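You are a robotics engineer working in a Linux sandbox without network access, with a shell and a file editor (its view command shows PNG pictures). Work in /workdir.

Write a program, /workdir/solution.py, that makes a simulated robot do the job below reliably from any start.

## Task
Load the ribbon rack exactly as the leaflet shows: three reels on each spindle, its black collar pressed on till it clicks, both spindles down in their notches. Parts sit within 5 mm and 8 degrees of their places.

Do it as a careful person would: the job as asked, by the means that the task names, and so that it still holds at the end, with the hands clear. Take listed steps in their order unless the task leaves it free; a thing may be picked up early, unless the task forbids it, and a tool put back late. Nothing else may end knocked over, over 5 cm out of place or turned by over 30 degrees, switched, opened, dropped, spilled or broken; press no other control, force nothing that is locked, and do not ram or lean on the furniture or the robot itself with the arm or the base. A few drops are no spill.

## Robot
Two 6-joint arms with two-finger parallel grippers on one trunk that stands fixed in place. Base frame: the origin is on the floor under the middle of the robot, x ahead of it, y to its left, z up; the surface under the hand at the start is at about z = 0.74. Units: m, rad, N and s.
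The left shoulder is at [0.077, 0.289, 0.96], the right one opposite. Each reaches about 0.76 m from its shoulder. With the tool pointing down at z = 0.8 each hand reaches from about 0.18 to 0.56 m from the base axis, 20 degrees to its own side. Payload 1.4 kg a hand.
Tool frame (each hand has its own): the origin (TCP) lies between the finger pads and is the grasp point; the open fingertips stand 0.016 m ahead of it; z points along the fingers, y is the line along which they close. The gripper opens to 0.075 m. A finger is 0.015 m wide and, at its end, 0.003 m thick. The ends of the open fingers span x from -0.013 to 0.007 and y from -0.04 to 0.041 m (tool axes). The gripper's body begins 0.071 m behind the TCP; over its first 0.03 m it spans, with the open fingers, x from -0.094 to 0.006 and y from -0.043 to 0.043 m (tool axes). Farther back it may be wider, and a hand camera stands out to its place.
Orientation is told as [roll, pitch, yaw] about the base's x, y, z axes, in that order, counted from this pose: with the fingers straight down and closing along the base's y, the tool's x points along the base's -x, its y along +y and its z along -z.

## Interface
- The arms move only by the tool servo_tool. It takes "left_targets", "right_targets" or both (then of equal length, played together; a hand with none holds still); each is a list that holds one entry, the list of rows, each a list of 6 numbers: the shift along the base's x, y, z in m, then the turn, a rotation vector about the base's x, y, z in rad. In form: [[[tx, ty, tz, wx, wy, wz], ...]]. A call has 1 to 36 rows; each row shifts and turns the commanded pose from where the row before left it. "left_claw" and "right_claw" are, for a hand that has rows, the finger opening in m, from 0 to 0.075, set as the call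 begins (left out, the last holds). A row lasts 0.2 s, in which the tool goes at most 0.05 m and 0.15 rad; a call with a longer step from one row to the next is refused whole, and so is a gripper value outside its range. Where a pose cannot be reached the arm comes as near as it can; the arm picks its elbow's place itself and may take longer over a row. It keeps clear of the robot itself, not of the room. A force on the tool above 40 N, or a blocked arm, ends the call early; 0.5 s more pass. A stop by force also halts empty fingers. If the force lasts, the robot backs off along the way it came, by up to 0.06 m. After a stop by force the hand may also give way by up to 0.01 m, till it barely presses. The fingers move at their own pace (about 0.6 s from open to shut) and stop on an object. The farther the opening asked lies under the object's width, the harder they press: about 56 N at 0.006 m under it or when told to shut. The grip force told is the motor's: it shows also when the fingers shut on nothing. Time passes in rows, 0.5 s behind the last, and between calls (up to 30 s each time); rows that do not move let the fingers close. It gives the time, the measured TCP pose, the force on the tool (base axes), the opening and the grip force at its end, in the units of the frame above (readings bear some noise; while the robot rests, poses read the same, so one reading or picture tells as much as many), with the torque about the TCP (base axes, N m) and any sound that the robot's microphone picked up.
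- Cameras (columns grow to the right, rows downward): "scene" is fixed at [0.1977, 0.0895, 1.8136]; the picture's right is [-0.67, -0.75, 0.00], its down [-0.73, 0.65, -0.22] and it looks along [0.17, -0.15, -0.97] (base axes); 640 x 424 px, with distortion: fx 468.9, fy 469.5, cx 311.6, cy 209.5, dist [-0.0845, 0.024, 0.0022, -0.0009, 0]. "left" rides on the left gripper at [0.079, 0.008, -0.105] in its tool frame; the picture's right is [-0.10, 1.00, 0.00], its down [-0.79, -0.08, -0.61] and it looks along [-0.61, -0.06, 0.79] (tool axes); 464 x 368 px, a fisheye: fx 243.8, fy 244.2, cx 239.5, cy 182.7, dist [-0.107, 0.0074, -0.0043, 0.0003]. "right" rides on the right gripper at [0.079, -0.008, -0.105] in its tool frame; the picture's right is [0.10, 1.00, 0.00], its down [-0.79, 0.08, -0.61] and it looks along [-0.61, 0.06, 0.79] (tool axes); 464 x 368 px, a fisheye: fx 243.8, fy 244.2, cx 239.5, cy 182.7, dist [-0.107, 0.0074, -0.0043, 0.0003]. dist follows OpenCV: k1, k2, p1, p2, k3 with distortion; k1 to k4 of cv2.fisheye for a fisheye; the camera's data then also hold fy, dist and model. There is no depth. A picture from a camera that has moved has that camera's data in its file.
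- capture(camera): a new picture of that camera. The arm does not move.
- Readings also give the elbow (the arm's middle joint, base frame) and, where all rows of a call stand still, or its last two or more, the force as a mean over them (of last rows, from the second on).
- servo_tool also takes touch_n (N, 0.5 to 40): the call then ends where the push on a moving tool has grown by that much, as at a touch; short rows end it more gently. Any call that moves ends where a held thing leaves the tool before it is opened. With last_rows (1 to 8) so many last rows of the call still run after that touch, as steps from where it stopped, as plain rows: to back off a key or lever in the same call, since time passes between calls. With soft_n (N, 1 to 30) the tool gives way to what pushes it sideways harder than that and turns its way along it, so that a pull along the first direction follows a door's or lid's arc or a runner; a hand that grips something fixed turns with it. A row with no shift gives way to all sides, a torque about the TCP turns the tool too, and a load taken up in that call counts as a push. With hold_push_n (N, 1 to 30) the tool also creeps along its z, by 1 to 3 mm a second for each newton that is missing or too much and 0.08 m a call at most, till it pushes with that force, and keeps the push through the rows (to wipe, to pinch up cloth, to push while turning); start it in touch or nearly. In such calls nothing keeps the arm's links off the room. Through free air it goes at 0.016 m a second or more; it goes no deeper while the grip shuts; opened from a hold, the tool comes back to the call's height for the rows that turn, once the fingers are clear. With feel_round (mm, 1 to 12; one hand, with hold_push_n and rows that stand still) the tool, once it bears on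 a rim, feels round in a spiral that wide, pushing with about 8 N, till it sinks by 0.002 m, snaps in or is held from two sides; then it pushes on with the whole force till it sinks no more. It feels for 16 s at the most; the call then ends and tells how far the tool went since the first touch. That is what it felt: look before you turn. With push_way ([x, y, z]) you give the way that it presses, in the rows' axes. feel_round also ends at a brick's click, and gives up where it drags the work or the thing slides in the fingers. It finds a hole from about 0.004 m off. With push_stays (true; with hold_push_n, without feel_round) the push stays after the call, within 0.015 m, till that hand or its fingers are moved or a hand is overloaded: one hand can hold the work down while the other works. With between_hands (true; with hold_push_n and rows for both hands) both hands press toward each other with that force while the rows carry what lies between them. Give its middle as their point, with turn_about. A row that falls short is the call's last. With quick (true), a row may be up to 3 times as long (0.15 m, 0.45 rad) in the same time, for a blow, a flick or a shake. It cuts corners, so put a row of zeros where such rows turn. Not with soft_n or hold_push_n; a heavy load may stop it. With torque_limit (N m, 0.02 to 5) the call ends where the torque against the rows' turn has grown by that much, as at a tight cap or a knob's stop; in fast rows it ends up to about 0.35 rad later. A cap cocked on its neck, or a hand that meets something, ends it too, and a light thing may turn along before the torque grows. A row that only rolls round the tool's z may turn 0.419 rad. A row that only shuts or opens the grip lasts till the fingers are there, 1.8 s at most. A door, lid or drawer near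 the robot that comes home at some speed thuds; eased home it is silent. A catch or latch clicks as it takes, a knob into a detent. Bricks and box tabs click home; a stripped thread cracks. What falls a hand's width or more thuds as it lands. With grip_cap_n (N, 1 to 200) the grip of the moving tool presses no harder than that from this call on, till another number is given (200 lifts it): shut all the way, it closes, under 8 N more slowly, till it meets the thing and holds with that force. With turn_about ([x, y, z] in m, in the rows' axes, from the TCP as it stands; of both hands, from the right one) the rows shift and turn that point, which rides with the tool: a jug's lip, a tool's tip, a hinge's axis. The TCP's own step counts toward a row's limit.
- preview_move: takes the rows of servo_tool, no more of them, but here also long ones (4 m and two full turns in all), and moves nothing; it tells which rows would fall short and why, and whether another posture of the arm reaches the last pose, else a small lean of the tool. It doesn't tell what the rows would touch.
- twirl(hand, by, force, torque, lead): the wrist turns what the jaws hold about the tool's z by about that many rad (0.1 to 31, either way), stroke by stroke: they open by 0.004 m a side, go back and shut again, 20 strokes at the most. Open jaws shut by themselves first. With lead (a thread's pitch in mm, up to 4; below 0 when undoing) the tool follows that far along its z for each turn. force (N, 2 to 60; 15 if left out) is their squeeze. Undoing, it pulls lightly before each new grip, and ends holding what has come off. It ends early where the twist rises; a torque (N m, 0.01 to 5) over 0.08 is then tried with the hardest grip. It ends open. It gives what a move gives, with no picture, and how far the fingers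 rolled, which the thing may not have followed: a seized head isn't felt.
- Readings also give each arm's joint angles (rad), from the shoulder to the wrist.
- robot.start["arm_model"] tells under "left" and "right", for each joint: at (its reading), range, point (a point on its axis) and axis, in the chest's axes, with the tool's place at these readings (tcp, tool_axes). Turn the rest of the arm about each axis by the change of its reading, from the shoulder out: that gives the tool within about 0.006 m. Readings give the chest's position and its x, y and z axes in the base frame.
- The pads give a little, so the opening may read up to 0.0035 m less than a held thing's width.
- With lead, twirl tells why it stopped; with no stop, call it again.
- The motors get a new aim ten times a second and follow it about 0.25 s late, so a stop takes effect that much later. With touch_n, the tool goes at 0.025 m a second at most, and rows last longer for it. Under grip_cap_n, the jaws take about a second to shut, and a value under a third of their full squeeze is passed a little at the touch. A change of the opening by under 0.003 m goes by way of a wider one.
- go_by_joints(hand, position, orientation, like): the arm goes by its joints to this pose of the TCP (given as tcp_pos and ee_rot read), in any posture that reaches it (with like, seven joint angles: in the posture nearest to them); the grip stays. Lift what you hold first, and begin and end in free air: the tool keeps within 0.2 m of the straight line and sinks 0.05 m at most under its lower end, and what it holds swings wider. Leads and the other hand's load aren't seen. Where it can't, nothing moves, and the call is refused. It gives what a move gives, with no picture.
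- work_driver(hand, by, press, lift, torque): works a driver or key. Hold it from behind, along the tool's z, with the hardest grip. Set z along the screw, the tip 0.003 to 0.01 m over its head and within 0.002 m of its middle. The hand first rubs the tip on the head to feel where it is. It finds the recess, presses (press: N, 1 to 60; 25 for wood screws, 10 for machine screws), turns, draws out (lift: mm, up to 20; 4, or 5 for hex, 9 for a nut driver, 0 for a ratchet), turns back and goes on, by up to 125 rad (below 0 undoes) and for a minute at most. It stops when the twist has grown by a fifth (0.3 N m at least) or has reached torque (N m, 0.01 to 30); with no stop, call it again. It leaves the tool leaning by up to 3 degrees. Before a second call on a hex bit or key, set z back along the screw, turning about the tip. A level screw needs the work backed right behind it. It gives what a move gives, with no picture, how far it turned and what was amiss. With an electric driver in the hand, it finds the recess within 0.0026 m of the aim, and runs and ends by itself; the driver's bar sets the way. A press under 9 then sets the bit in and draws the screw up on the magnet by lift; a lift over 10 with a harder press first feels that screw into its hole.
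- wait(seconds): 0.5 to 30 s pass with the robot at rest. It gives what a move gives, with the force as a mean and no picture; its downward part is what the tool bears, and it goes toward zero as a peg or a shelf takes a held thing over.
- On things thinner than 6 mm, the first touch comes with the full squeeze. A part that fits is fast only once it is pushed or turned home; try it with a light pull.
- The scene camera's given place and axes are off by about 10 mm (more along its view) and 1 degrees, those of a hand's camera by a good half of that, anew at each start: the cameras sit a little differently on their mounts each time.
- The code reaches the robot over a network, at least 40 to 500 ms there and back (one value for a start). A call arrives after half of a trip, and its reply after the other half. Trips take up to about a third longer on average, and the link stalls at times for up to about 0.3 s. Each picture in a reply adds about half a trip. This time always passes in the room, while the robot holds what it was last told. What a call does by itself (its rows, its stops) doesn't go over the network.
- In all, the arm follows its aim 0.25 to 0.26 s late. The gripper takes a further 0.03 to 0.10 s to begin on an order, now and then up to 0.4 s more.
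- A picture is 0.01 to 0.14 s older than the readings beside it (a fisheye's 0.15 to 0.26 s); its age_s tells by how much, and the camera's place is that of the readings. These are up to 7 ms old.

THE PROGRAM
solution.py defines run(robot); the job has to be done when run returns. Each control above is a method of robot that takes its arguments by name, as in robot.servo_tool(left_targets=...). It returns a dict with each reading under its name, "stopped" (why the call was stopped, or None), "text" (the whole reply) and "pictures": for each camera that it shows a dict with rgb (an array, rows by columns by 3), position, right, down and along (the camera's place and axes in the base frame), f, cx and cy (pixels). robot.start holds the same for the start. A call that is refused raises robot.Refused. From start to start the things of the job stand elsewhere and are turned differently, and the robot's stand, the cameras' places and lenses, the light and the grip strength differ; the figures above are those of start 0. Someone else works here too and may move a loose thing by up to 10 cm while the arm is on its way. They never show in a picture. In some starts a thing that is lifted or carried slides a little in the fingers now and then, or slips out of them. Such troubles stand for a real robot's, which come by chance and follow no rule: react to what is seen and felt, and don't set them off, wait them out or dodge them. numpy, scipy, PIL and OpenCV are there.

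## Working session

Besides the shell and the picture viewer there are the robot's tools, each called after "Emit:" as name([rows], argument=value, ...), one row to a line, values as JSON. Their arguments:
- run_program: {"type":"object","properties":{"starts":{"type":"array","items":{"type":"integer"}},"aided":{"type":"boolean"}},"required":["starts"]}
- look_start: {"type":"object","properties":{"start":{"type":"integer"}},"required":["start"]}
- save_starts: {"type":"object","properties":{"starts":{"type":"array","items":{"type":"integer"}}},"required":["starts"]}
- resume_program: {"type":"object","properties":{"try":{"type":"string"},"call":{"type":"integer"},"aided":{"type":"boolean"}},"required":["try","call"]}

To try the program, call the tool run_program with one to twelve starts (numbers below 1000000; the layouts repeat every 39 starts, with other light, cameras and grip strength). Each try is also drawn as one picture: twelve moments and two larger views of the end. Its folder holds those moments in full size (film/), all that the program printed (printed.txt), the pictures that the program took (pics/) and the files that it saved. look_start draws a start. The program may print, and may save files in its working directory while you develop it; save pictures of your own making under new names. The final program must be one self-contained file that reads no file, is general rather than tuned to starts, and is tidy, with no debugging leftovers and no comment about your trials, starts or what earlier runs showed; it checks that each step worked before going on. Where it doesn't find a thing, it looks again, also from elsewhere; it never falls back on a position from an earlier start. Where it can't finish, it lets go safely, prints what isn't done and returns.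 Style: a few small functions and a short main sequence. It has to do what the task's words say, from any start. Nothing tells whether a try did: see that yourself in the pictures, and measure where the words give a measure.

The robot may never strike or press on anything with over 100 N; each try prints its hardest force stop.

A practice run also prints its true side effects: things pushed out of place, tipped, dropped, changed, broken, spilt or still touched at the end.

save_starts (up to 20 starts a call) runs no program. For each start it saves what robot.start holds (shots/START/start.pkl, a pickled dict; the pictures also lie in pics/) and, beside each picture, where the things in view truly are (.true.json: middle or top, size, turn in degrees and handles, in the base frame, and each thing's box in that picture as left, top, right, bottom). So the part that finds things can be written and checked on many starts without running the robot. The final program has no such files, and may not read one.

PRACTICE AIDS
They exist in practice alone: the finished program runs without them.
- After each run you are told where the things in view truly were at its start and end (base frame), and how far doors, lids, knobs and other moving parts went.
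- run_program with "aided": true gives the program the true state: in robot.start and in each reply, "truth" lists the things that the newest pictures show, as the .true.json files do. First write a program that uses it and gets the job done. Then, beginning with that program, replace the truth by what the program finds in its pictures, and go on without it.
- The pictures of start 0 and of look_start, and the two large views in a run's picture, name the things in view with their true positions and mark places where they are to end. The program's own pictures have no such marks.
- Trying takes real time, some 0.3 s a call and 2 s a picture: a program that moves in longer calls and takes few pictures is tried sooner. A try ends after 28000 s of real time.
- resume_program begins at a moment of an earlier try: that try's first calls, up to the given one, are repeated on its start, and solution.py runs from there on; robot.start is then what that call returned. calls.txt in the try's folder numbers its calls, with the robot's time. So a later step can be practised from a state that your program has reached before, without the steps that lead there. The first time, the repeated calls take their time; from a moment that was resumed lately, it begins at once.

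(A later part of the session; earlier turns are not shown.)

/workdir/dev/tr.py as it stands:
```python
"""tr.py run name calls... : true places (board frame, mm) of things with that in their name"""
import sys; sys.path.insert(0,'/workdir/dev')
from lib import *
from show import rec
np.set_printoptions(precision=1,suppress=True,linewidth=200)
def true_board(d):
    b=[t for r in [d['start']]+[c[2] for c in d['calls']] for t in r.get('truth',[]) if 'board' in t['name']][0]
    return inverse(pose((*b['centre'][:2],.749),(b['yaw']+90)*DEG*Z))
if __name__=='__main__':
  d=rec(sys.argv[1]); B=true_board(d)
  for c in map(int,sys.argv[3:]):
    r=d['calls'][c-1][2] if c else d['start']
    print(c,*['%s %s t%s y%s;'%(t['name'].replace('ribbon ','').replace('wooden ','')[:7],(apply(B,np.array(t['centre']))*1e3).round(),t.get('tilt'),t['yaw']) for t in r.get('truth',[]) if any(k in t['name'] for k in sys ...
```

View /workdir/runs/025_start104/film.png

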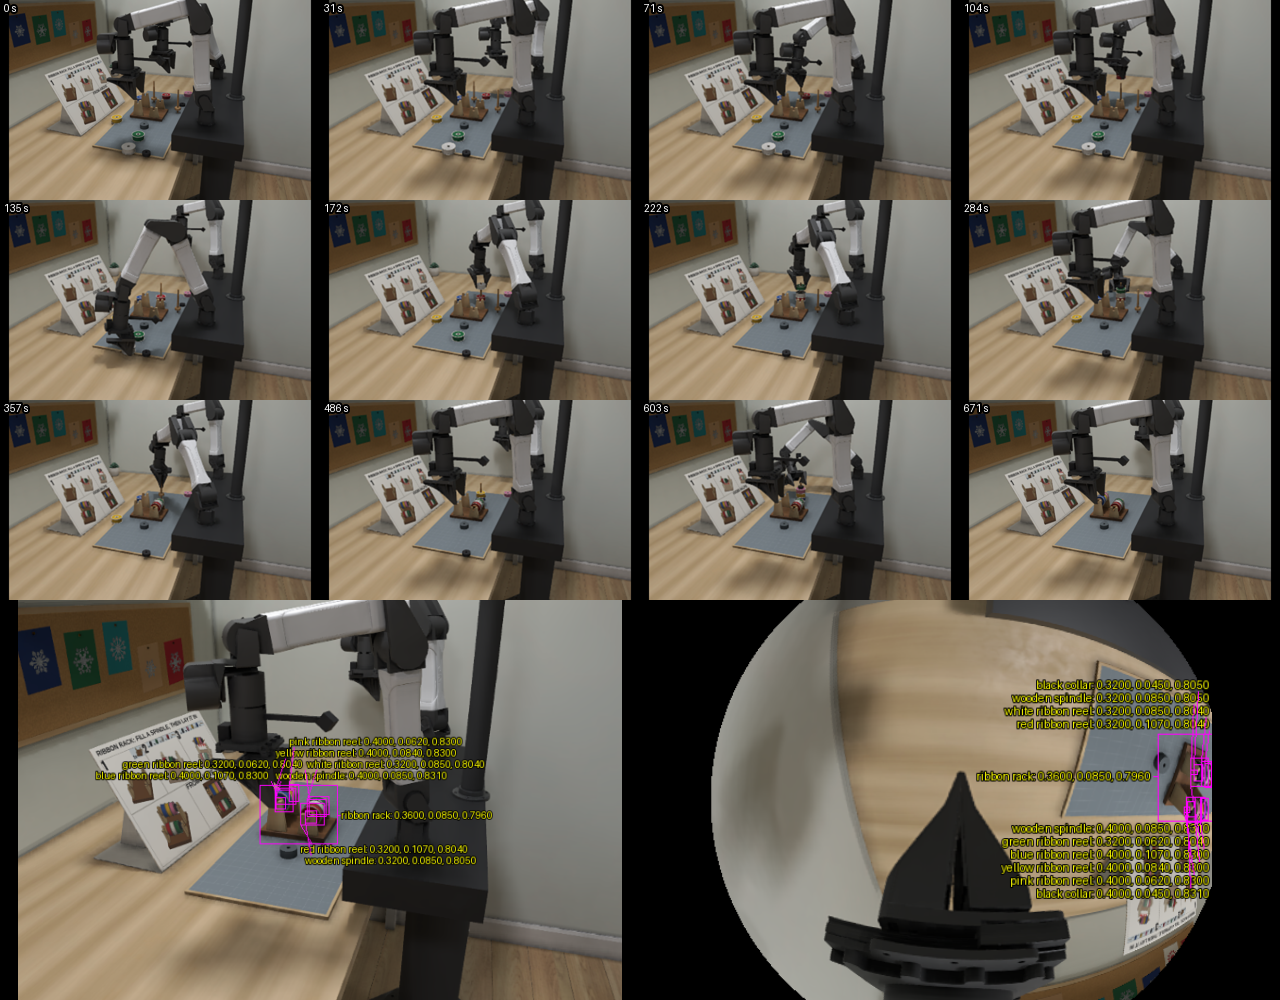

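Emit:
run_program(starts=[107,108,109,110,111,112,113,114,115,116,117,118], aided=true)

```text
start 107: the program ran to its end; ended at 645 s after 338 calls; force stops 0; side effects: none; picture: runs/026_start107/film.png
truly, at the start (base frame, m): wooden spindle middle [0.255, 0.381, 0.804], turned 91.0 degrees; red ribbon reel middle [0.227, -0.114, 0.76], turned -160.0 degrees; white ribbon reel middle [0.467, 0.161, 0.76], turned 121.0 degrees; green ribbon reel middle [0.205, 0.057, 0.76], turned 141.0 degrees; wooden spindle middle [0.496, -0.057, 0.804], turned 65.0 degrees; blue ribbon reel middle [0.446, -0.141, 0.76], turned -105.0 degrees; yellow ribbon reel middle [0.336, 0.35, 0.76], turned 137.0 degrees; pink ribbon reel middle [0.511, -0.278, 0.756], turned 151.0 degrees; black collar middle [0.222, 0.222, 0.755], turned -166.0 degrees; black collar middle [0.234, -0.271, 0.755], turned -164.0 degrees; ribbon rack middle [0.36, 0.035, 0.796], turned -90.0 degrees; ribbon project board middle [0.34, 0.035, 0.754], turned -90.0 degrees
truly, at the end (base frame, m): wooden spindle middle [0.4, 0.036, 0.831], turned 0.0 degrees; red ribbon reel middle [0.319, 0.057, 0.804], turned 0.0 degrees; white ribbon reel middle [0.319, 0.034, 0.804], turned 0.0 degrees; green ribbon reel middle [0.32, 0.011, 0.804], turned 0.0 degrees; wooden spindle middle [0.319, 0.034, 0.805], turned 179.0 degrees; blue ribbon reel middle [0.399, 0.059, 0.83], turned 0.0 degrees; yellow ribbon reel middle [0.4, 0.037, 0.83], turned 179.0 degrees; pink ribbon reel middle [0.399, 0.014, 0.83], turned 0.0 degrees; black collar middle [0.399, -0.004, 0.831], turned 180.0 degrees; black collar middle [0.319, -0.006, 0.805], turned 3.0 degrees

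start 108: the program ran to its end; ended at 661 s after 364 calls; force stops 0; side effects: none; picture: runs/026_start108/film.png
truly, at the start (base frame, m): wooden spindle middle [0.378, 0.355, 0.813], turned -84.0 degrees; red ribbon reel middle [0.454, -0.172, 0.76], turned 151.0 degrees; white ribbon reel middle [0.201, 0.136, 0.76], turned -55.0 degrees; green ribbon reel middle [0.286, 0.355, 0.76], turned 116.0 degrees; wooden spindle middle [0.419, -0.089, 0.813], turned -135.0 degrees; blue ribbon reel middle [0.432, -0.28, 0.756], turned -118.0 degrees; yellow ribbon reel middle [0.474, 0.344, 0.76], turned -132.0 degrees; pink ribbon reel middle [0.277, -0.265, 0.758], turned 2.0 degrees; black collar middle [0.218, 0.261, 0.755], turned 14.0 degrees; black collar middle [0.234, -0.19, 0.755], turned -133.0 degrees; ribbon rack middle [0.36, 0.085, 0.796], turned -90.0 degrees; ribbon project board middle [0.34, 0.085, 0.754], turned -90.0 degrees
truly, at the end (base frame, m): wooden spindle middle [0.401, 0.085, 0.831], turned 0.0 degrees; red ribbon reel middle [0.321, 0.109, 0.804], turned -180.0 degrees; white ribbon reel middle [0.32, 0.085, 0.804], turned 0.0 degrees; green ribbon reel middle [0.321, 0.063, 0.804], turned 180.0 degrees; wooden spindle middle [0.321, 0.086, 0.805], turned 0.0 degrees; blue ribbon reel middle [0.401, 0.108, 0.83], turned 0.0 degrees; yellow ribbon reel middle [0.401, 0.085, 0.83], turned 0.0 degrees; pink ribbon reel middle [0.4, 0.063, 0.83], turned -180.0 degrees; black collar middle [0.401, 0.045, 0.831], turned 0.0 degrees; black collar middle [0.321, 0.046, 0.805], turned 0.0 degrees; ribbon rack middle [0.36, 0.085, 0.796], turned -90.0 degrees

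start 109: the program ran to its end; ended at 780 s after 381 calls; force stops 0; side effects: none; picture: runs/026_start109/film.png
truly, at the start (base frame, m): wooden spindle middle [0.486, 0.052, 0.813], turned -121.0 degrees; red ribbon reel middle [0.487, -0.352, 0.76], turned 174.0 degrees; white ribbon reel middle [0.214, 0.113, 0.76], turned -144.0 degrees; green ribbon reel middle [0.274, 0.011, 0.76], turned -20.0 degrees; wooden spindle middle [0.214, -0.402, 0.813], turned 7.0 degrees; blue ribbon reel middle [0.296, -0.39, 0.76], turned 45.0 degrees; yellow ribbon reel middle [0.393, 0.177, 0.76], turned -118.0 degrees; pink ribbon reel middle [0.435, -0.49, 0.751], turned 3.0 degrees; black collar middle [0.203, -0.23, 0.755], turned -72.0 degrees; black collar middle [0.361, -0.306, 0.755], turned 130.0 degrees; ribbon rack middle [0.36, -0.115, 0.796], turned -90.0 degrees; ribbon project board middle [0.34, -0.115, 0.754], turned -90.0 degrees; ribbon leaflet middle [0.677, -0.094, 0.873], turned -101.0 degrees
truly, at the end (base frame, m): wooden spindle middle [0.4, -0.116, 0.831], turned 0.0 degrees; red ribbon reel middle [0.32, -0.092, 0.804], turned 0.0 degrees; white ribbon reel middle [0.32, -0.114, 0.804], turned 0.0 degrees; green ribbon reel middle [0.32, -0.136, 0.804], turned 180.0 degrees; wooden spindle middle [0.32, -0.115, 0.805], turned 2.0 degrees; blue ribbon reel middle [0.4, -0.094, 0.83], turned 0.0 degrees; yellow ribbon reel middle [0.4, -0.117, 0.83], turned 0.0 degrees; pink ribbon reel middle [0.4, -0.139, 0.83], turned -180.0 degrees; black collar middle [0.4, -0.156, 0.831], turned 0.0 degrees; black collar middle [0.32, -0.155, 0.805], turned 0.0 degrees; ribbon rack middle [0.36, -0.115, 0.796], turned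 -90.0 degrees; ribbon project board middle [0.34, -0.115, 0.754], turned -90.0 degrees

start 110: the program ran to its end; ended at 715 s after 386 calls; force stops 0; side effects: none; picture: runs/026_start110/film.png
truly, at the start (base frame, m): wooden spindle middle [0.234, -0.054, 0.813], turned -10.0 degrees; red ribbon reel middle [0.224, -0.318, 0.76], turned -101.0 degrees; white ribbon reel middle [0.275, 0.273, 0.76], turned -112.0 degrees; green ribbon reel middle [0.407, 0.262, 0.76], turned -14.0 degrees; wooden spindle middle [0.34, -0.383, 0.804], turned 71.0 degrees; blue ribbon reel middle [0.497, -0.177, 0.758], turned -84.0 degrees; yellow ribbon reel middle [0.484, 0.181, 0.76], turned -13.0 degrees; pink ribbon reel middle [0.415, -0.295, 0.76], turned 177.0 degrees; black collar middle [0.423, -0.138, 0.755], turned -152.0 degrees; black collar middle [0.2, 0.1, 0.755], turned 99.0 degrees; ribbon rack middle [0.36, -0.015, 0.796], turned -90.0 degrees; ribbon project board middle [0.34, -0.015, 0.754], turned -90.0 degrees; ribbon leaflet middle [0.672, -0.067, 0.873], turned -92.0 degrees
truly, at the end (base frame, m): wooden spindle middle [0.319, -0.016, 0.805], turned 180.0 degrees; red ribbon reel middle [0.32, 0.007, 0.804], turned 0.0 degrees; white ribbon reel middle [0.319, -0.016, 0.804], turned 0.0 degrees; green ribbon reel middle [0.319, -0.039, 0.804], turned 0.0 degrees; wooden spindle middle [0.4, -0.015, 0.831], turned 180.0 degrees; blue ribbon reel middle [0.401, 0.008, 0.83], turned 180.0 degrees; yellow ribbon reel middle [0.4, -0.015, 0.83], turned -1.0 degrees; pink ribbon reel middle [0.4, -0.037, 0.83], turned -1.0 degrees; black collar middle [0.319, -0.056, 0.805], turned -176.0 degrees; black collar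 middle [0.4, -0.055, 0.831], turned 180.0 degrees

start 111: the program ran to its end; ended at 641 s after 362 calls; force stops 0; side effects: none; picture: runs/026_start111/film.png
truly, at the start (base frame, m): wooden spindle middle [0.359, 0.102, 0.813], turned -90.0 degrees; red ribbon reel middle [0.546, -0.353, 0.759], turned -20.0 degrees; white ribbon reel middle [0.3, 0.195, 0.76], turned -35.0 degrees; green ribbon reel middle [0.535, 0.065, 0.76], turned -65.0 degrees; wooden spindle middle [0.525, -0.093, 0.813], turned 103.0 degrees; blue ribbon reel middle [0.281, -0.26, 0.76], turned 2.0 degrees; yellow ribbon reel middle [0.444, 0.293, 0.756], turned 178.0 degrees; pink ribbon reel middle [0.274, -0.121, 0.76], turned 107.0 degrees; black collar middle [0.233, 0.013, 0.752], turned 121.0 degrees; black collar middle [0.458, -0.165, 0.755], turned -102.0 degrees; ribbon rack middle [0.41, -0.065, 0.796], turned -90.0 degrees; ribbon project board middle [0.39, -0.065, 0.754], turned -90.0 degrees
truly, at the end (base frame, m): wooden spindle middle [0.451, -0.064, 0.831], turned 0.0 degrees; red ribbon reel middle [0.37, -0.042, 0.804], turned -180.0 degrees; white ribbon reel middle [0.371, -0.066, 0.804], turned -180.0 degrees; green ribbon reel middle [0.371, -0.088, 0.804], turned 0.0 degrees; wooden spindle middle [0.37, -0.065, 0.805], turned 0.0 degrees; blue ribbon reel middle [0.451, -0.041, 0.83], turned -180.0 degrees; yellow ribbon reel middle [0.451, -0.065, 0.83], turned 180.0 degrees; pink ribbon reel middle [0.451, -0.087, 0.83], turned 180.0 degrees; black collar middle [0.451, -0.104, 0.831], turned -180.0 degrees; black collar middle [0.37, -0.105, 0.805], turned -180.0 degrees

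start 112: the program ran to its end; ended at 631 s after 379 calls; force stops 0; side effects: none; picture: runs/026_start112/film.png
truly, at the start (base frame, m): wooden spindle middle [0.266, 0.277, 0.813], turned -26.0 degrees; red ribbon reel middle [0.358, -0.162, 0.76], turned 13.0 degrees; white ribbon reel middle [0.497, 0.343, 0.76], turned -161.0 degrees; green ribbon reel middle [0.399, 0.279, 0.76], turned 101.0 degrees; wooden spindle middle [0.531, -0.296, 0.813], turned -91.0 degrees; blue ribbon reel middle [0.274, 0.082, 0.76], turned -179.0 degrees; yellow ribbon reel middle [0.493, 0.184, 0.76], turned 21.0 degrees; pink ribbon reel middle [0.39, -0.33, 0.756], turned 38.0 degrees; black collar middle [0.342, 0.206, 0.755], turned 162.0 degrees; black collar middle [0.235, -0.162, 0.753], turned -81.0 degrees; ribbon rack middle [0.41, 0.035, 0.796], turned -90.0 degrees; ribbon project board middle [0.39, 0.035, 0.754], turned -90.0 degrees
truly, at the end (base frame, m): wooden spindle middle [0.45, 0.036, 0.831], turned 0.0 degrees; red ribbon reel middle [0.37, 0.059, 0.804], turned 0.0 degrees; white ribbon reel middle [0.37, 0.035, 0.804], turned 0.0 degrees; green ribbon reel middle [0.37, 0.013, 0.804], turned 180.0 degrees; wooden spindle middle [0.37, 0.036, 0.805], turned 180.0 degrees; blue ribbon reel middle [0.45, 0.059, 0.83], turned 0.0 degrees; yellow ribbon reel middle [0.45, 0.035, 0.83], turned -1.0 degrees; pink ribbon reel middle [0.45, 0.013, 0.83], turned 180.0 degrees; black collar middle [0.45, -0.004, 0.831], turned 0.0 degrees; black collar middle [0.37, -0.004, 0.805], turned 180.0 degrees

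start 113: the program ran to its end; ended at 568 s after 349 calls; force stops 0; side effects: none; picture: runs/026_start113/film.png
truly, at the start (base frame, m): wooden spindle middle [0.551, -0.095, 0.804], turned -12.0 degrees; red ribbon reel middle [0.29, -0.395, 0.76], turned 151.0 degrees; white ribbon reel middle [0.265, 0.074, 0.76], turned 9.0 degrees; green ribbon reel middle [0.281, 0.201, 0.76], turned -66.0 degrees; wooden spindle middle [0.495, 0.075, 0.813], turned -18.0 degrees; blue ribbon reel middle [0.471, -0.457, 0.751], turned -78.0 degrees; yellow ribbon reel middle [0.456, 0.187, 0.76], turned -147.0 degrees; pink ribbon reel middle [0.463, -0.306, 0.76], turned -147.0 degrees; black collar middle [0.292, 0.002, 0.755], turned -115.0 degrees; black collar middle [0.528, 0.015, 0.755], turned 86.0 degrees; ribbon rack middle [0.41, -0.065, 0.796], turned -90.0 degrees; ribbon project board middle [0.39, -0.065, 0.754], turned -90.0 degrees
truly, at the end (base frame, m): wooden spindle middle [0.371, -0.064, 0.805], turned 180.0 degrees; red ribbon reel middle [0.371, -0.042, 0.804], turned 0.0 degrees; white ribbon reel middle [0.371, -0.065, 0.804], turned 180.0 degrees; green ribbon reel middle [0.371, -0.087, 0.804], turned 0.0 degrees; wooden spindle middle [0.451, -0.064, 0.831], turned -180.0 degrees; blue ribbon reel middle [0.451, -0.041, 0.83], turned -180.0 degrees; yellow ribbon reel middle [0.451, -0.064, 0.83], turned 180.0 degrees; pink ribbon reel middle [0.451, -0.086, 0.83], turned 0.0 degrees; black collar middle [0.371, -0.105, 0.805], turned 0.0 degrees; black collar middle [0.451, -0.104, 0.831], turned -180.0 degrees

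start 114: the program ran to its end; ended at 676 s after 404 calls; force stops 0; side effects: none; picture: runs/026_start114/film.png
truly, at the start (base frame, m): wooden spindle middle [0.294, 0.246, 0.813], turned 87.0 degrees; red ribbon reel middle [0.307, -0.026, 0.76], turned 83.0 degrees; white ribbon reel middle [0.599, 0.033, 0.758], turned -90.0 degrees; green ribbon reel middle [0.447, 0.242, 0.76], turned -149.0 degrees; wooden spindle middle [0.493, 0.155, 0.813], turned 106.0 degrees; blue ribbon reel middle [0.514, -0.186, 0.76], turned -174.0 degrees; yellow ribbon reel middle [0.584, 0.309, 0.76], turned 106.0 degrees; pink ribbon reel middle [0.636, -0.28, 0.751], turned -99.0 degrees; black collar middle [0.417, 0.406, 0.746], turned -94.0 degrees; black collar middle [0.357, -0.345, 0.746], turned 159.0 degrees; ribbon rack middle [0.46, 0.035, 0.796], turned -90.0 degrees; ribbon project board middle [0.44, 0.035, 0.754], turned -90.0 degrees
truly, at the end (base frame, m): wooden spindle middle [0.5, 0.035, 0.831], turned 0.0 degrees; red ribbon reel middle [0.421, 0.059, 0.804], turned 180.0 degrees; white ribbon reel middle [0.421, 0.037, 0.804], turned -180.0 degrees; green ribbon reel middle [0.421, 0.014, 0.804], turned 180.0 degrees; wooden spindle middle [0.421, 0.036, 0.805], turned 180.0 degrees; blue ribbon reel middle [0.5, 0.058, 0.83], turned 0.0 degrees; yellow ribbon reel middle [0.5, 0.036, 0.83], turned -180.0 degrees; pink ribbon reel middle [0.5, 0.013, 0.83], turned -180.0 degrees; black collar middle [0.5, -0.005, 0.831], turned -180.0 degrees; black collar middle [0.421, -0.004, 0.805], turned 0.0 degrees

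start 115: the program ran to its end; ended at 835 s after 395 calls; force stops 0; side effects: none; picture: runs/026_start115/film.png
truly, at the start (base frame, m): wooden spindle middle [0.354, 0.268, 0.76], turned -176.0 degrees; red ribbon reel middle [0.289, -0.26, 0.76], turned -62.0 degrees; white ribbon reel middle [0.27, 0.061, 0.76], turned -88.0 degrees; green ribbon reel middle [0.457, 0.316, 0.76], turned 146.0 degrees; wooden spindle middle [0.248, -0.174, 0.813], turned 116.0 degrees; blue ribbon reel middle [0.565, -0.322, 0.751], turned -168.0 degrees; yellow ribbon reel middle [0.282, 0.354, 0.76], turned 112.0 degrees; pink ribbon reel middle [0.447, -0.342, 0.751], turned -156.0 degrees; black collar middle [0.538, 0.116, 0.755], turned 31.0 degrees; black collar middle [0.457, -0.192, 0.755], turned -175.0 degrees; ribbon rack middle [0.41, 0.035, 0.796], turned -90.0 degrees; ribbon project board middle [0.39, 0.035, 0.754], turned -90.0 degrees
truly, at the end (base frame, m): wooden spindle middle [0.45, 0.036, 0.831], turned -180.0 degrees; red ribbon reel middle [0.37, 0.059, 0.804], turned -180.0 degrees; white ribbon reel middle [0.37, 0.037, 0.804], turned 0.0 degrees; green ribbon reel middle [0.37, 0.014, 0.804], turned -180.0 degrees; wooden spindle middle [0.37, 0.036, 0.805], turned 180.0 degrees; blue ribbon reel middle [0.45, 0.059, 0.83], turned 0.0 degrees; yellow ribbon reel middle [0.45, 0.035, 0.83], turned -180.0 degrees; pink ribbon reel middle [0.45, 0.013, 0.83], turned -180.0 degrees; black collar middle [0.45, -0.005, 0.831], turned -180.0 degrees; black collar middle [0.37, -0.004, 0.805], turned 0.0 degrees

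start 116: the program ran to its end; ended at 1004 s after 529 calls; force stops 0; side effects: none; picture: runs/026_start116/film.png
truly, at the start (base frame, m): wooden spindle middle [0.543, 0.046, 0.76], turned -106.0 degrees; red ribbon reel middle [0.6, -0.414, 0.757], turned -62.0 degrees; white ribbon reel middle [0.299, -0.054, 0.76], turned 118.0 degrees; green ribbon reel middle [0.405, 0.215, 0.76], turned 57.0 degrees; wooden spindle middle [0.622, -0.339, 0.804], turned 66.0 degrees; blue ribbon reel middle [0.506, -0.251, 0.76], turned -112.0 degrees; yellow ribbon reel middle [0.497, 0.283, 0.758], turned -103.0 degrees; pink ribbon reel middle [0.314, -0.288, 0.76], turned -80.0 degrees; black collar middle [0.302, 0.064, 0.755], turned -124.0 degrees; black collar middle [0.414, -0.265, 0.755], turned 50.0 degrees; ribbon rack middle [0.46, -0.065, 0.796], turned -90.0 degrees; ribbon project board middle [0.44, -0.065, 0.754], turned -90.0 degrees; ribbon leaflet middle [0.721, 0.046, 0.873], turned -90.0 degrees
truly, at the end (base frame, m): wooden spindle middle [0.501, -0.064, 0.831], turned 180.0 degrees; red ribbon reel middle [0.42, -0.041, 0.804], turned -180.0 degrees; white ribbon reel middle [0.42, -0.064, 0.804], turned 0.0 degrees; green ribbon reel middle [0.42, -0.086, 0.804], turned -180.0 degrees; wooden spindle middle [0.42, -0.064, 0.805], turned 0.0 degrees; blue ribbon reel middle [0.501, -0.041, 0.83], turned 0.0 degrees; yellow ribbon reel middle [0.501, -0.064, 0.83], turned 0.0 degrees; pink ribbon reel middle [0.501, -0.086, 0.83], turned 0.0 degrees; black collar middle [0.501, -0.104, 0.831], turned 0.0 degrees; black collar middle [0.42, -0.104, 0.805], turned -180.0 degrees

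start 117: the program ran to its end; ended at 643 s after 431 calls; force stops 0; side effects: none; picture: runs/026_start117/film.png
truly, at the start (base frame, m): wooden spindle middle [0.572, -0.164, 0.813], turned -146.0 degrees; red ribbon reel middle [0.511, -0.248, 0.76], turned -153.0 degrees; white ribbon reel middle [0.349, 0.089, 0.76], turned -21.0 degrees; green ribbon reel middle [0.435, 0.333, 0.751], turned 128.0 degrees; wooden spindle middle [0.296, 0.01, 0.813], turned -131.0 degrees; blue ribbon reel middle [0.295, -0.322, 0.76], turned -165.0 degrees; yellow ribbon reel middle [0.486, 0.22, 0.76], turned -112.0 degrees; pink ribbon reel middle [0.6, -0.339, 0.758], turned -66.0 degrees; black collar middle [0.328, -0.055, 0.755], turned -161.0 degrees; black collar middle [0.415, -0.233, 0.755], turned -88.0 degrees; ribbon rack middle [0.46, -0.065, 0.796], turned -90.0 degrees; ribbon project board middle [0.44, -0.065, 0.754], turned -90.0 degrees
truly, at the end (base frame, m): wooden spindle middle [0.419, -0.066, 0.805], turned 0.0 degrees; red ribbon reel middle [0.419, -0.043, 0.804], turned 0.0 degrees; white ribbon reel middle [0.42, -0.067, 0.804], turned -180.0 degrees; green ribbon reel middle [0.42, -0.089, 0.804], turned 0.0 degrees; wooden spindle middle [0.5, -0.065, 0.831], turned 0.0 degrees; blue ribbon reel middle [0.5, -0.042, 0.83], turned 0.0 degrees; yellow ribbon reel middle [0.5, -0.065, 0.83], turned 180.0 degrees; pink ribbon reel middle [0.5, -0.088, 0.83], turned 0.0 degrees; black collar middle [0.419, -0.106, 0.805], turned 0.0 degrees; black collar middle [0.5, -0.105, 0.831], turned -180.0 degrees

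start 118: the program ran to its end; ended at 885 s after 389 calls; force stops 0; side effects: none; picture: runs/026_start118/film.png
truly, at the start (base frame, m): wooden spindle middle [0.239, 0.209, 0.813], turned -118.0 degrees; red ribbon reel middle [0.218, -0.262, 0.76], turned -128.0 degrees; white ribbon reel middle [0.406, 0.242, 0.76], turned -165.0 degrees; green ribbon reel middle [0.216, -0.09, 0.76], turned 64.0 degrees; wooden spindle middle [0.345, 0.117, 0.813], turned 179.0 degrees; blue ribbon reel middle [0.372, -0.463, 0.751], turned -168.0 degrees; yellow ribbon reel middle [0.213, 0.104, 0.76], turned 51.0 degrees; pink ribbon reel middle [0.47, -0.308, 0.76], turned -31.0 degrees; black collar middle [0.496, 0.2, 0.753], turned 11.0 degrees; black collar middle [0.291, -0.185, 0.755], turned -77.0 degrees; ribbon rack middle [0.36, -0.065, 0.796], turned -90.0 degrees; ribbon project board middle [0.34, -0.065, 0.754], turned -90.0 degrees; ribbon leaflet middle [0.663, -0.047, 0.873], turned -98.0 degrees
truly, at the end (base frame, m): wooden spindle middle [0.4, -0.064, 0.831], turned 0.0 degrees; red ribbon reel middle [0.321, -0.042, 0.804], turned 0.0 degrees; white ribbon reel middle [0.321, -0.066, 0.804], turned 180.0 degrees; green ribbon reel middle [0.32, -0.088, 0.804], turned 180.0 degrees; wooden spindle middle [0.321, -0.065, 0.805], turned 0.0 degrees; blue ribbon reel middle [0.4, -0.041, 0.83], turned 0.0 degrees; yellow ribbon reel middle [0.4, -0.064, 0.83], turned -179.0 degrees; pink ribbon reel middle [0.4, -0.086, 0.83], turned -179.0 degrees; black collar middle [0.4, -0.104, 0.831], turned 0.0 degrees; black collar middle [0.321, -0.105, 0.805], turned 180.0 degrees
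```

```bash
cd /workdir && python3 dev/sum.py "026*"
```

```text
== 026_start107 layout 29 OK | 338   645s  | takes 15 | pecks 1 | snaps 2
== 026_start108 layout 30 OK | 364   661s  | takes 15 | pecks 4 | snaps 2
     62   139s the red part is not where it was.
== 026_start109 layout 31 OK | 381   780s  | takes 16 | pecks 10 spi@178:4xr19 yel@260:5xr99 | snaps 2
     98   219s the green part is not where it was.
== 026_start110 layout 32 OK | 386   714s  | takes 16 | pecks 4 | snaps 2
     36    79s the red part is not where it was.
    115   209s the green part sits askew in the fingers.
    257   468s the yellow part sits askew in the fingers.
    323   595s the collar part cannot be left there as it is held.
== 026_start111 layout 33 OK | 362   641s  | takes 17 | pecks 1 | snaps 2
== 026_start112 layout 34 OK | 379   631s  | takes 15 | pecks 8 pin@298:4xr99 | snaps 2
     90   160s the green part sits askew in the fingers.
    248   443s the yellow part sits askew in the fingers.
== 026_start113 layout 35 OK | 349   568s  | takes 15 | pecks 4 | snaps 2
     60   118s the white part is not where it was.
== 026_start114 layout 36 OK | 404   675s  | takes 17 | pecks 5 gre@145:3xr99 | snaps 2
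== 026_start115 layout 37 OK | 395   834s  | takes 16 | pecks 12 spi@27:4xr19 whi@101:5xr99 spi@245:3xr19 | snaps 2
     20    64s the spindle part is not where it was.
     92   200s the white part is not where it was.
    371   785s the spindle part lies otherwise than planned.
== 026_start116 layout 38 OK | 529  1004s  | takes 22 | pecks 8 whi@82:4xr99 spi@363:3xr19 | snaps 2
    297   501s the spindle part is not where it was.
    351   714s the spindle part lies otherwise than planned.
== 026_start117 layout 0 OK | 431   642s  | takes 18 | pecks 11 red@60:7xr99 | snaps 2
    204   289s the collar part is not where it was.
    206   293s SEEK collar
    210   301s the collar part lies otherwise than planned.
== 026_start118 layout 1 OK | 389   885s  | takes 19 | pecks 2 | snaps 2
     89   261s the red part is not where it was.
```

```bash
cd /workdir && f(){ awk -v a=$2 -v b=$3 '$1>=a && $1<=b' runs/026_start$1/log.txt | grep -v "nudge\|glide\|travel\|  look\|grip \|rim at\|RIM" | cut -c1-175; echo; }; f 110 107 120; f 110 250 258; f 110 315 324; f 112 84 91;  f 112 242 249; f 115 18 24; f 115 366 373; f 116 294 299; f 116 340 353; python3 dev/tr.py 26/115 spindle 18 20;  python3 dev/tr.py 26/116 spindle 294 297
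```

```text
 115   209s     hold green True 0.77 best 0.77 [-0.1 -0.   0.   0.  -0.2 -0. ] foot [   0.6 -137.2  114.5]
 115   209s PRINT Setback: the green part sits askew in the fingers.
 115   209s RECOVER 2
 118   213s     hold green True 0.76 best 0.76 [-0.  -0.   0.1  0.1  0.1 -0. ] foot [   0.3 -136.7  154.5]
 118   213s PUT green [-98.5 176.2   0. ]
 120   221s     hold green True 0.85 best 0.85 [ 1.3  0.1  6.6 -0.2 -0.2  0.1] foot [-98.9 177.2  29.4]

 250   455s     loc yellow 0 0.96 [95.9 95.9 95.3] at [144.2 196.   -0.6] moved [ 0.8 -0.3 -1. ] axis [-0.   0.2 57.3]
 252   458s     loc yellow 0 0.96 [96. 96. 96.] at [144.3 195.9  -0.4] moved [ 0.  -0.1  0.2] axis [-0.3  0.3 57.3]
 255   463s   held, opening 52.8 force 43
 255   463s PUT yellow [   0.  -135.    52.9]
 257   468s     hold yellow True 0.84 best 0.84 [-0.9 -0.1  0.   0.  -1.6 -0. ] foot [   1.1 -132.8  149.6]
 257   468s PRINT Setback: the yellow part sits askew in the fingers.
 257   468s RECOVER 3

 315   566s     loc pink 0 0.83 [83.3 84.2] at [  -0.2 -136.4   75.4] moved [-0.2 -1.4  0.5] axis [-0.2  0.2 57.3]
 315   566s     loc pink 0 0.83 [83.3 84.2] at [  -0.2 -136.4   75.4] moved [-0.2 -1.4  0.5] axis [-0.2  0.2 57.3]
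 315   566s TAKE collar by left cost 4.1 lean -30 from [-139.9  115.2    0. ] to [-113.7  132.2    0. ]
 318   587s     loc collar 0 0.75 [75.3 75.3 87.3] at [-139.9  115.2    0.3] moved [-0.  -0.1  0.3] axis [-0.1 -0.2 57.3]
 320   590s     loc collar 0 0.81 [67.2 64.2 81. ] at [-140.2  115.9    4.3] moved [-0.   0.4  4. ] axis [ 2.3 -4.1 57.1]
 323   595s   held, opening 30.2 force 54
 323   595s PUT collar [-113.7  132.2    0. ]
 323   595s PRINT Setback: the collar part cannot be left there as it is held.
 323   595s RECOVER 4

  85   150s     loc green 0 0.84 [85.5 84.2 86.2] at [  9.9 244.6  -0.8] moved [-0.1  0.   0.3] axis [-0.2 -0.2 57.3]
  88   154s   held, opening 52.1 force 43
  88   154s PUT green [   0.  -135.    74.9]
  90   160s     hold green True 0.72 best 0.72 [-0.2  0.1 -0.9  0.2 -1.7 -0.1] foot [   1.2 -132.4  153.1]
  90   160s PRINT Setback: the green part sits askew in the fingers.
  90   160s RECOVER 1
  91   160s     hold green True 0.75 best 0.75 [ 0.1  0.  -0.1 -0.  -0.   0. ] foot [   1.2 -132.4  153.2]
  91   160s PUT green [-113.7  -29.4    0. ]

 243   434s     loc yellow 0 0.91 [90.8 90.8 90.8] at [103.6 148.9  -0.4] moved [ 0.1 -0.1  0.2] axis [-0.3  0.2 57.3]
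 246   439s   held, opening 52.5 force 44
 246   439s PUT yellow [   0.  -135.    52.9]
 248   443s     hold yellow True 0.82 best 0.82 [-1.   0.  -0.3  0.  -1.7 -0. ] foot [   0.4 -134.1  152.5]
 248   443s PRINT Setback: the yellow part sits askew in the fingers.
 248   443s RECOVER 2
 249   443s     hold yellow True 0.82 best 0.82 [-0.   0.   0.   0.  -0.1 -0. ] foot [   0.3 -134.2  152.4]
 249   443s PUT yellow [-113.7  -29.4    0. ]

  18    41s survey spindle (array([-143.6, -217.6,   60.5]), 4)
  18    41s survey red (array([-101.1, -294.7,   11.8]), 1)
  18    41s survey white (array([-120. ,   26.4,   10.8]), 0)
  18    41s survey green (array([ 66.8, 281.2,  11.2]), 0)
  18    41s survey collar (array([  67.2, -226.9,    5.8]), 0)
  18    41s survey spindle (array([-37.8, 232.2,   9.8]), 97)
  18    41s survey blue (array([ 174.4, -356.7,    1.4]), 1)
  18    41s survey yellow (array([-108.4,  319. ,   11.6]), 1)
  18    41s survey pink (array([  56.8, -376.7,    2.5]), 0)
  18    41s survey collar (array([148.2,  81. ,   5.6]), 0)
  18    41s TAKE spindle by right cost 0.0 lean 10 from [-145.  -222.    -2.8] to [   0.  -135.     1.5]
  20    64s     loc spindle 0 0.37 [25.  36.8 35.1] at [-143.6 -224.7    0. ] moved [-0.7 -5.3  3. ] axis [-0.7  1.6 57.3]
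  20    64s     match spindle 1 (array([-142. , -209.1,    0. ]), array([-0.2,  0.2, 57.3]))
  20    64s PRINT Setback: the spindle part is not where it was.
  20    64s RECOVER 1
  20    64s TAKE spindle by right cost 0.1 lean 10 from [-142.  -209.1    0. ] to [   0.  -135.     1.5]
  22    72s     loc spindle 0 0.76 [75.  75.5 77.7] at [-142.1 -209.4    0.2] moved [ 0.  -0.5  0.1] axis [-0.1  0.1 57.3]
  24    75s     loc spindle 0 0.78 [77.2 77.7 77.7] at [-142.  -209.3    0. ] moved [-0.1  0.2 -0.1] axis [-0.2  0.2 57.3]

 366   769s     loc collar 0 0.75 [75.3 74.7] at [  -0.3 -135.3   98.8] moved [-0.3 -0.3  0.4] axis [-0.1  0.1 57.3]
 366   769s     loc collar 0 0.75 [75.3 74.7] at [  -0.3 -135.3   98.8] moved [-0.3 -0.3  0.4] axis [-0.1  0.1 57.3]
 366   769s TAKE spindle by right cost 0.8 lean -60 from [   0.3 -134.6    1.4] to [60.  62.5 81.5]
 369   782s     loc spindle 4 0.72 [73.5 72.4 72.5] at [  -1.1 -135.9    0.4] moved [-0.9 -0.3 -1. ] axis [ 0.5  0.7 57.3]
 371   785s     loc spindle 4 0.58 [57.5 53.5 64.7] at [  -1.8 -134.5    0.3] moved [-0.3  0.6 -0. ] axis [ 0.8  0.  57.3]
 371   785s PRINT Setback: the spindle part lies otherwise than planned.
 371   785s RECOVER 3
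 371   785s TAKE spindle by right cost 0.9 lean -50 from [  -1.8 -134.5    0.3] to [60.  62.5 81.5]
 373   791s     loc spindle 4 0.66 [66.4 66.  66.9] at [  -1.3 -135.8    0.1] moved [ 0.3 -0.8 -0.2] axis [ 0.7  0.5 57.3]

 295   494s     loc spindle 0 0.33 [33.1 33.1 39.8] at [   0.4 -134.6   -0.1] moved [-0.1  1.  -1.6] axis [-0.4  0.5 57.3]
 297   501s     loc spindle 0 0.30 [30.1 30.  29.6] at [  -3.1 -138.3   -0.6] moved [-2.1 -3.4 -2.1] axis [ 0.9 -0.1 57.3]
 297   501s     match spindle 2 None
 297   501s     match spindle 2 None
 297   501s     match spindle 2 (array([   8.5, -138.7,   24.4]), array([ 7.5, 56.3, -8. ]))
 297   501s PRINT Setback: the spindle part is not where it was.
 297   501s RECOVER 1
 297   501s TAKE spindle by right cost 16.0 lean 120 from [   8.5 -138.7   24.4] to [ -21.1 -318.1   18.4]
 299   535s     loc spindle 0 0.38 [37.9 44.4] at [   8.8 -135.2   24.8] moved [0.6 3.5 0.7] axis [ 7.7 56.3 -7.7]
 299   535s     match spindle 1 (array([   8.5, -135.7,   34.2]), array([  7.4,  55.6, -11.7]))
 299   535s PRINT Setback: the spindle part is not where it was.
 299   535s RECOVER 2

 345   672s     loc spindle 0 0.20 [20.2 20. ] at [  90.7 -235.9   18.1] moved [-0.4 -0.8 -0.1] axis [-37.5 -42.8  -6.5]
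 347   676s     loc spindle 0 0.22 [22.5 29.7] at [  91.  -236.6   18.1] moved [-2.2  0.5 -0.7] axis [-39.4 -41.   -7. ]
 347   676s     match spindle 2 (array([  86.8, -230.2,   13.7]), array([-36.2, -43.7,  -7.9]))
 347   676s PRINT Setback: the spindle part is not where it was.
 347   676s RECOVER 5
 347   676s TAKE spindle by right cost 11.0 lean 60 from [  86.8 -230.2   13.7] to [   0.  -135.     1.5]
 349   712s     loc spindle 0 0.53 [52.6 61.6] at [  83.3 -227.5   14.4] moved [-3.5  2.9 -0.2] axis [-36.2 -43.6  -8.7]
 351   714s     loc spindle 0 0.61 [60.9 66.1] at [  83.1 -227.3   15.3] moved [0.2 0.  0.1] axis [-35.9 -43.7  -9.5]
 351   714s PRINT Setback: the spindle part lies otherwise than planned.
 351   714s RECOVER 6
 353   717s TAKE spindle by right cost 12.1 lean 65 from [  83.1 -227.3   15.3] to [   0.  -135.     1.5]

18 spindle [-36. 233.  11.] t97 y-176.0; spindle [-142. -209.   64.] t0 y116.0;
20 spindle [-36. 233.  11.] t97 y-176.0; spindle [-142. -209.   64.] t0 y116.0;
294 spindle [ 16. -77.  29.] t98 y-17.0; spindle [-20.   1.  56.] t90 y0.0;
297 spindle [ 16. -77.  29.] t98 y-17.0; spindle [-20.   1.  56.] t90 y0.0;
```

```bash
cd /workdir && awk '$1>=270 && $1<=297' runs/026_start116/log.txt | cut -c1-170; python3 dev/tr.py 26/116 spindle 278 280 282 284 286 288 289 290 291 292 293 294 295; awk '$1>=297 && $1<=400' runs/026_start116/log.txt | grep "TAKE\|PRINT\|PUT" | cut -c1-150
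```

```text
 270   465s      glide r [  -1.1 -136.8   26.6] lag [0.4 1.1 2.5] F [ 3.7 -3.4 -3. ] 
 271   466s      nudge r [ 0.2  1.2 -3.6] [   0.6 -136.1   26.1] lag [-0.5  1.4 -0.5] F [ 3.2 -1.8  0.7] 
 271   466s   rim at [  -0.8 -135.1   19. ]
 272   466s      nudge r [-1.   0.7 -4.1] [   0.4 -136.    23.6] lag [-1.4  2.9 -2.1] F [ 0.4 -0.8  2.5] 
 273   467s      nudge r [-0.8  0.6 -1.6] [  -0.8 -135.5   21.8] lag [-0.8  2.2 -1.9] F [-2.8  2.   2. ] 
 274   468s      nudge r [ -0.    0.2 -12.8] [  -0.4 -135.5    9.8] lag [-1.3  2.6 -2.7] F [ 0.1 -0.8  0.7] 
 274   468s   RIM spindle right 19 True calls 3
 275   469s      nudge r [-0.3  0.3 -8.3] [   0.  -133.7    8.9] lag [ -1.8   1.8 -10.1] F [-0.1 -0.3  4.5] 
 276   471s      nudge r [ 0.   0.  26.1] [  -3.6 -131.4   22.3] lag [ 1.2 -0.3  2.5] F [ 0.9 -1.1 -1. ] 
 277   472s      nudge r [0. 0. 0.] [  -3.7 -131.4   22.2] lag [ 1.2 -0.1  2.6] F [ 0.  -0.1 -1.2] 
 278   472s   look r  577/890 [-0.9 -0.5 -0.2  0.1  0.3  0.1]
 278   472s     hold spindle True 0.48 best 0.58 [ 0.2 -1.1 -6.4  0.4  1.5 -0. ] foot [  -6.7 -134.    26.9]
 279   476s      nudge r [ 5.2 -1.  -3.9] [   0.5 -134.9   27.2] lag [-0.3 -0.2 -1.6] F [-2.9 -0.5  1.4] 
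 280   477s      nudge r [ 0.2 -0.4 -4.2] [  -1.2 -134.6   22.7] lag [ 0.7 -0.2 -1.3] F [-0.9  0.6  0.2] 
 280   477s   rim at [   0.8 -135.5   19. ]
 281   477s      nudge r [ 1.4 -0.6 -0.7] [   0.6 -134.8   22.4] lag [ 0.5 -0.5 -1.6] F [0.4 0.7 0.2] 
 282   479s      nudge r [  0.1  -0.5 -13.4] [   1.  -135.3   13.7] lag [ 0.1 -0.5 -6.3] F [-1.1 -0.1  3.9] 
 282   479s   RIM spindle right 19 True calls 2
 283   480s      nudge r [ -0.2  -0.1 -12.2] [   1.9 -131.4   11.8] lag [ -0.7  -2.5 -16.8] F [-5.9  1.6  8.2] 
 284   481s      nudge r [ 0.   0.  32.8] [  -1.3 -135.3   27. ] lag [ 2.  -0.6  0.9] F [-0.1  0.3 -1.2] 
 285   482s      nudge r [0. 0. 0.] [  -1.3 -135.5   27.1] lag [ 1.9 -0.2  0.8] F [-0.4  0.2 -0.7] 
 286   482s   look r  599/886 [-0.1  0.5  0.1  0.   0.   0.1]
 286   482s     hold spindle True 0.33 best 0.64 [-7.  -1.1  2.8  0.2 -1.9  0.4] foot [  -3.6 -140.1   20.3]
 287   486s      nudge r [2.3 4.3 2.7] [  -1.2 -138.9   22.3] lag [2.2 1.3 1.6] F [-0.9  0.1 -2. ] 
 287   486s   rim at [  -0.3 -134.1   19. ]
 288   487s      nudge r [ 0.7  3.4 -0.3] [  -1.  -134.9   22.6] lag [2.5 0.7 1.1] F [ 3.7 -2.2 -1.5] 
 289   488s      nudge r [ 0.5  0.6 -0.6] [   0.2 -134.3   22.4] lag [2.  0.7 0.7] F [-1.3 -0.3  0.1] 
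 290   489s      nudge r [ -0.3   0.2 -14.1] [   3.3 -134.    12.6] lag [-0.7  0.4 -3.6] F [-0.6 -0.1  0.1] 
 290   489s   RIM spindle right 19 True calls 3
 291   490s      nudge r [ -2.5  -0.1 -11.1] [   2.4 -133.4    4.8] lag [-1.9 -0.1 -6.9] F [ 1.  -0.2  2.4] 
 292   491s      glide r [   6.7 -123.5   85.8] lag [ 0.6  0.3 -0.5] F [-1.6  0.2  0.5] 
 293   492s      grip r [   7.7 -123.6   86.6] lag [-0.5  0.6 -1.3] F [-1.8  1.7  0.1] 
 294   494s      glide r [   2.2 -142.6  134.3] lag [ 2.4 -0.1  3.4] F [-0.3  0.6 -0.8] 
 295   494s   look r  581/887 [ 0.   0.1 -0.2  0.  -0.  -0. ]
 295   494s     loc spindle 0 0.33 [33.1 33.1 39.8] at [   0.4 -134.6   -0.1] moved [-0.1  1.  -1.6] axis [-0.4  0.5 57.3]
 296   501s      travel r [ -51.3 -151.   196.7] lag [-0.3  1.6  3.3] F [ 1.1 -0.6 -0.8] 
 297   501s   look r  664/1066 [-0.1  0.4  0.6  0.1 -0.1  0. ]
 297   501s     loc spindle 0 0.30 [30.1 30.  29.6] at [  -3.1 -138.3   -0.6] moved [-2.1 -3.4 -2.1] axis [ 0.9 -0.1 57.3]
 297   501s     match spindle 2 None
 297   501s     match spindle 2 None
 297   501s     match spindle 2 (array([   8.5, -138.7,   24.4]), array([ 7.5, 56.3, -8. ]))
 297   501s PRINT Setback: the spindle part is not where it was.
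 297   501s RECOVER 1
 297   501s TAKE spindle by right cost 16.0 lean 120 from [   8.5 -138.7   24.4] to [ -21.1 -318.1   18.4]
278 spindle [  -3. -125.   92.] t23 y34.0; spindle [-20.   1.  56.] t90 y0.0;
280 spindle [   3. -125.   88.] t23 y34.0; spindle [-20.   1.  56.] t90 y0.0;
282 spindle [   5. -126.   79.] t23 y34.0; spindle [-20.   1.  56.] t90 y0.0;
284 spindle [   3. -126.   92.] t27 y33.0; spindle [-20.   1.  56.] t90 y0.0;
286 spindle [   3. -126.   92.] t28 y33.0; spindle [-20.   1.  56.] t90 y0.0;
288 spindle [   6. -121.   94.] t28 y33.0; spindle [-20.   1.  56.] t90 y0.0;
289 spindle [   6. -120.   94.] t28 y33.0; spindle [-20.   1.  56.] t90 y0.0;
290 spindle [   9. -119.   85.] t28 y33.0; spindle [-20.   1.  56.] t90 y0.0;
291 spindle [   8. -119.   77.] t28 y33.0; spindle [-20.   1.  56.] t90 y0.0;
292 spindle [   7. -119.   77.] t28 y33.0; spindle [-20.   1.  56.] t90 y0.0;
293 spindle [ 16. -77.  29.] t98 y-17.0; spindle [-20.   1.  56.] t90 y0.0;
294 spindle [ 16. -77.  29.] t98 y-17.0; spindle [-20.   1.  56.] t90 y0.0;
295 spindle [ 16. -77.  29.] t98 y-17.0; spindle [-20.   1.  56.] t90 y0.0;
 297   501s PRINT Setback: the spindle part is not where it was.
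 297   501s TAKE spindle by right cost 16.0 lean 120 from [   8.5 -138.7   24.4] to [ -21.1 -318.1   18.4]
 299   535s PRINT Setback: the spindle part is not where it was.
 301   538s TAKE spindle by right cost 7.3 lean -110 from [   8.5 -135.7   34.2] to [  23.8 -299.5   18.4]
 310   584s PUT spindle [  23.8 -299.5   18.4]
 323   605s PRINT Setback: the spindle part is not where it was.
 323   605s TAKE spindle by right cost 2.7 lean -60 from [  42.9 -294.9   30.7] to [   0.  -135.     1.5]
 325   613s PRINT Setback: the spindle part is not where it was.
 327   616s TAKE spindle by right cost 5.0 lean -80 from [  40.6 -289.3   19.4] to [  94.2 -238.    18.4]
 335   656s PUT spindle [  94.2 -238.    18.4]
 347   676s PRINT Setback: the spindle part is not where it was.
 347   676s TAKE spindle by right cost 11.0 lean 60 from [  86.8 -230.2   13.7] to [   0.  -135.     1.5]
 351   714s PRINT Setback: the spindle part lies otherwise than planned.
 353   717s TAKE spindle by right cost 12.1 lean 65 from [  83.1 -227.3   15.3] to [   0.  -135.     1.5]
 363   757s PUT spindle [   0.  -135.     1.5]
 397   800s TAKE blue by right cost 0.2 lean 10 from [  65.9 -186.1    0.3] to [   0.  -135.    30.9]
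```

```bash
cd /workdir && awk '$1>=252 && $1<=269' runs/026_start116/log.txt | grep -v "  look" | cut -c1-170; python3 dev/tr.py 26/116 spindle 258 262 264 265 266 267 268 269 270 274 275 276 | cut -c1-70; python3 dev/ov.py 26/116 3 120 260 269 278 286 -278 -286
```

```text
 252   439s      nudge r [0. 0. 0.] [  -3.1 -132.7   21.1] lag [1.3 1.1 1.1] F [-0.2 -0.1 -1.1] 
 253   439s     hold spindle True 0.49 best 0.58 [  4.2  -0.7  -1.7   0.5 -26.    0.6] foot [  -9.6 -158.3   31.1]
 254   444s      glide r [  -1.2 -135.8   30.6] lag [1.2 0.4 0.5] F [-7.3  4.9  3.5] 
 255   445s      nudge r [ 0.9  0.1 -7.6] [  -1.2 -135.8   23.4] lag [1.7 0.6 0.1] F [-3.9  2.2  2.2] 
 255   445s   rim at [   0.  -135.6   19. ]
 256   446s      nudge r [ 0.9  0.2 -1.4] [  -0.3 -136.    21.5] lag [1.9 0.8 0.6] F [-1.2  0.4  1.2] 
 257   447s      nudge r [  0.3   0.3 -13.1] [   0.5 -135.1   15. ] lag [ 1.3  0.3 -5.9] F [-3.1  0.   4.2] 
 257   447s   RIM spindle right 19 True calls 2
 258   448s      nudge r [ -0.3  -0.3 -13.5] [   0. -133.    9.] lag [  0.6   1.  -13.1] F [-2.9  1.2  4.3] 
 259   449s      nudge r [ 0.   0.  29.1] [   2.6 -135.3   25.5] lag [-0.2  0.3 -0.7] F [ 3.9 -2.1 -2. ] 
 260   450s      nudge r [0. 0. 0.] [   2.6 -135.6   25.1] lag [-0.2  0.5 -0.3] F [ 1.1 -0.9 -1.7] 
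 261   450s     hold spindle True 0.48 best 0.52 [-1.   0.   0.9  0.2 -2.8  0.3] foot [   3.2 -136.7   24.4]
 262   454s      nudge r [-1.9  1.6 -1.4] [  -0.3 -135.6   23.6] lag [ 0.8  1.2 -0.9] F [ 3.3 -1.9 -2. ] 
 262   454s   rim at [   0.4 -134.5   19. ]
 263   454s      nudge r [ 0.5  0.8 -1.6] [   0.5 -135.5   23.1] lag [ 0.8  1.8 -2. ] F [ 0.7 -1.1 -0.5] 
 264   455s      nudge r [-0.   0.7 -1.1] [   1.2 -135.    22.7] lag [ 0.3  1.9 -2.7] F [ 0.5 -0.4 -0.1] 
 265   456s      nudge r [ -0.5   0.4 -13.7] [   2.4 -133.4   15.2] lag [-1.   1.  -8.7] F [ 2.2 -3.2  1.1] 
 265   456s   RIM spindle right 19 True calls 3
 266   457s      nudge r [ -1.4  -0.8 -13.7] [   3.2 -129.6   14.2] lag [ -3.3   1.  -21. ] F [-3.1  0.1  7.9] 
 267   459s      nudge r [ 0.  0. 37.] [  -0.7 -133.8   29.3] lag [0.  1.  0.3] F [ 1.7 -1.2 -2.1] 
 268   460s      nudge r [0. 0. 0.] [  -0.9 -133.8   29.1] lag [0.1 1.1 0.5] F [ 0.6 -0.4 -1.1] 
 269   460s     hold spindle True 0.46 best 0.57 [-6.8 -1.5 -4.4  0.4 23.8  0.7] foot [  -0.5 -115.5   29.2]
258 spindle [   1. -136.   76.] t1 y35.0; spindle [-20.   1.  56.] t90
262 spindle [  -1. -135.   91.] t0 y36.0; spindle [-20.   1.  56.] t90
264 spindle [   1. -134.   90.] t1 y36.0; spindle [-20.   1.  56.] t90
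265 spindle [   1. -133.   83.] t1 y36.0; spindle [-20.   1.  56.] t90
266 spindle [   2. -133.   83.] t2 y35.0; spindle [-20.   1.  56.] t90
267 spindle [  -1. -134.   97.] t1 y36.0; spindle [-20.   1.  56.] t90
268 spindle [  -1. -134.   97.] t1 y36.0; spindle [-20.   1.  56.] t90
269 spindle [  -1. -134.   97.] t1 y36.0; spindle [-20.   1.  56.] t90
270 spindle [   0. -130.   96.] t22 y34.0; spindle [-20.   1.  56.] t9
274 spindle [   0. -128.   79.] t22 y34.0; spindle [-20.   1.  56.] t9
275 spindle [   1. -127.   79.] t23 y34.0; spindle [-20.   1.  56.] t9
276 spindle [  -3. -125.   92.] t23 y34.0; spindle [-20.   1.  56.] t9Traceback (most recent call last):
  File "/workdir/dev/ov.py", line 25, in <module>
    v=noted(d,abs(int(c))); im=overlay(v,[mk(*p) for p in v.note['parts']][:2],sc,half,dots=int(c)>0); cv2.putText(im,c,(3,14),0,.5,(255,255,0),1); ims.append(im)
  File "/workdir/dev/ov.py", line 6, in noted
    n=[x for x in d['notes'] if x['call']==call][0]; v=View(d['calls'][call-1][2]['pictures'][n['cam']])
      ~~~~~~~~~~~~~~~~~~~~~~~~~~~~~~~~~~~~~~~~~~^^^
IndexError: list index out of range
```

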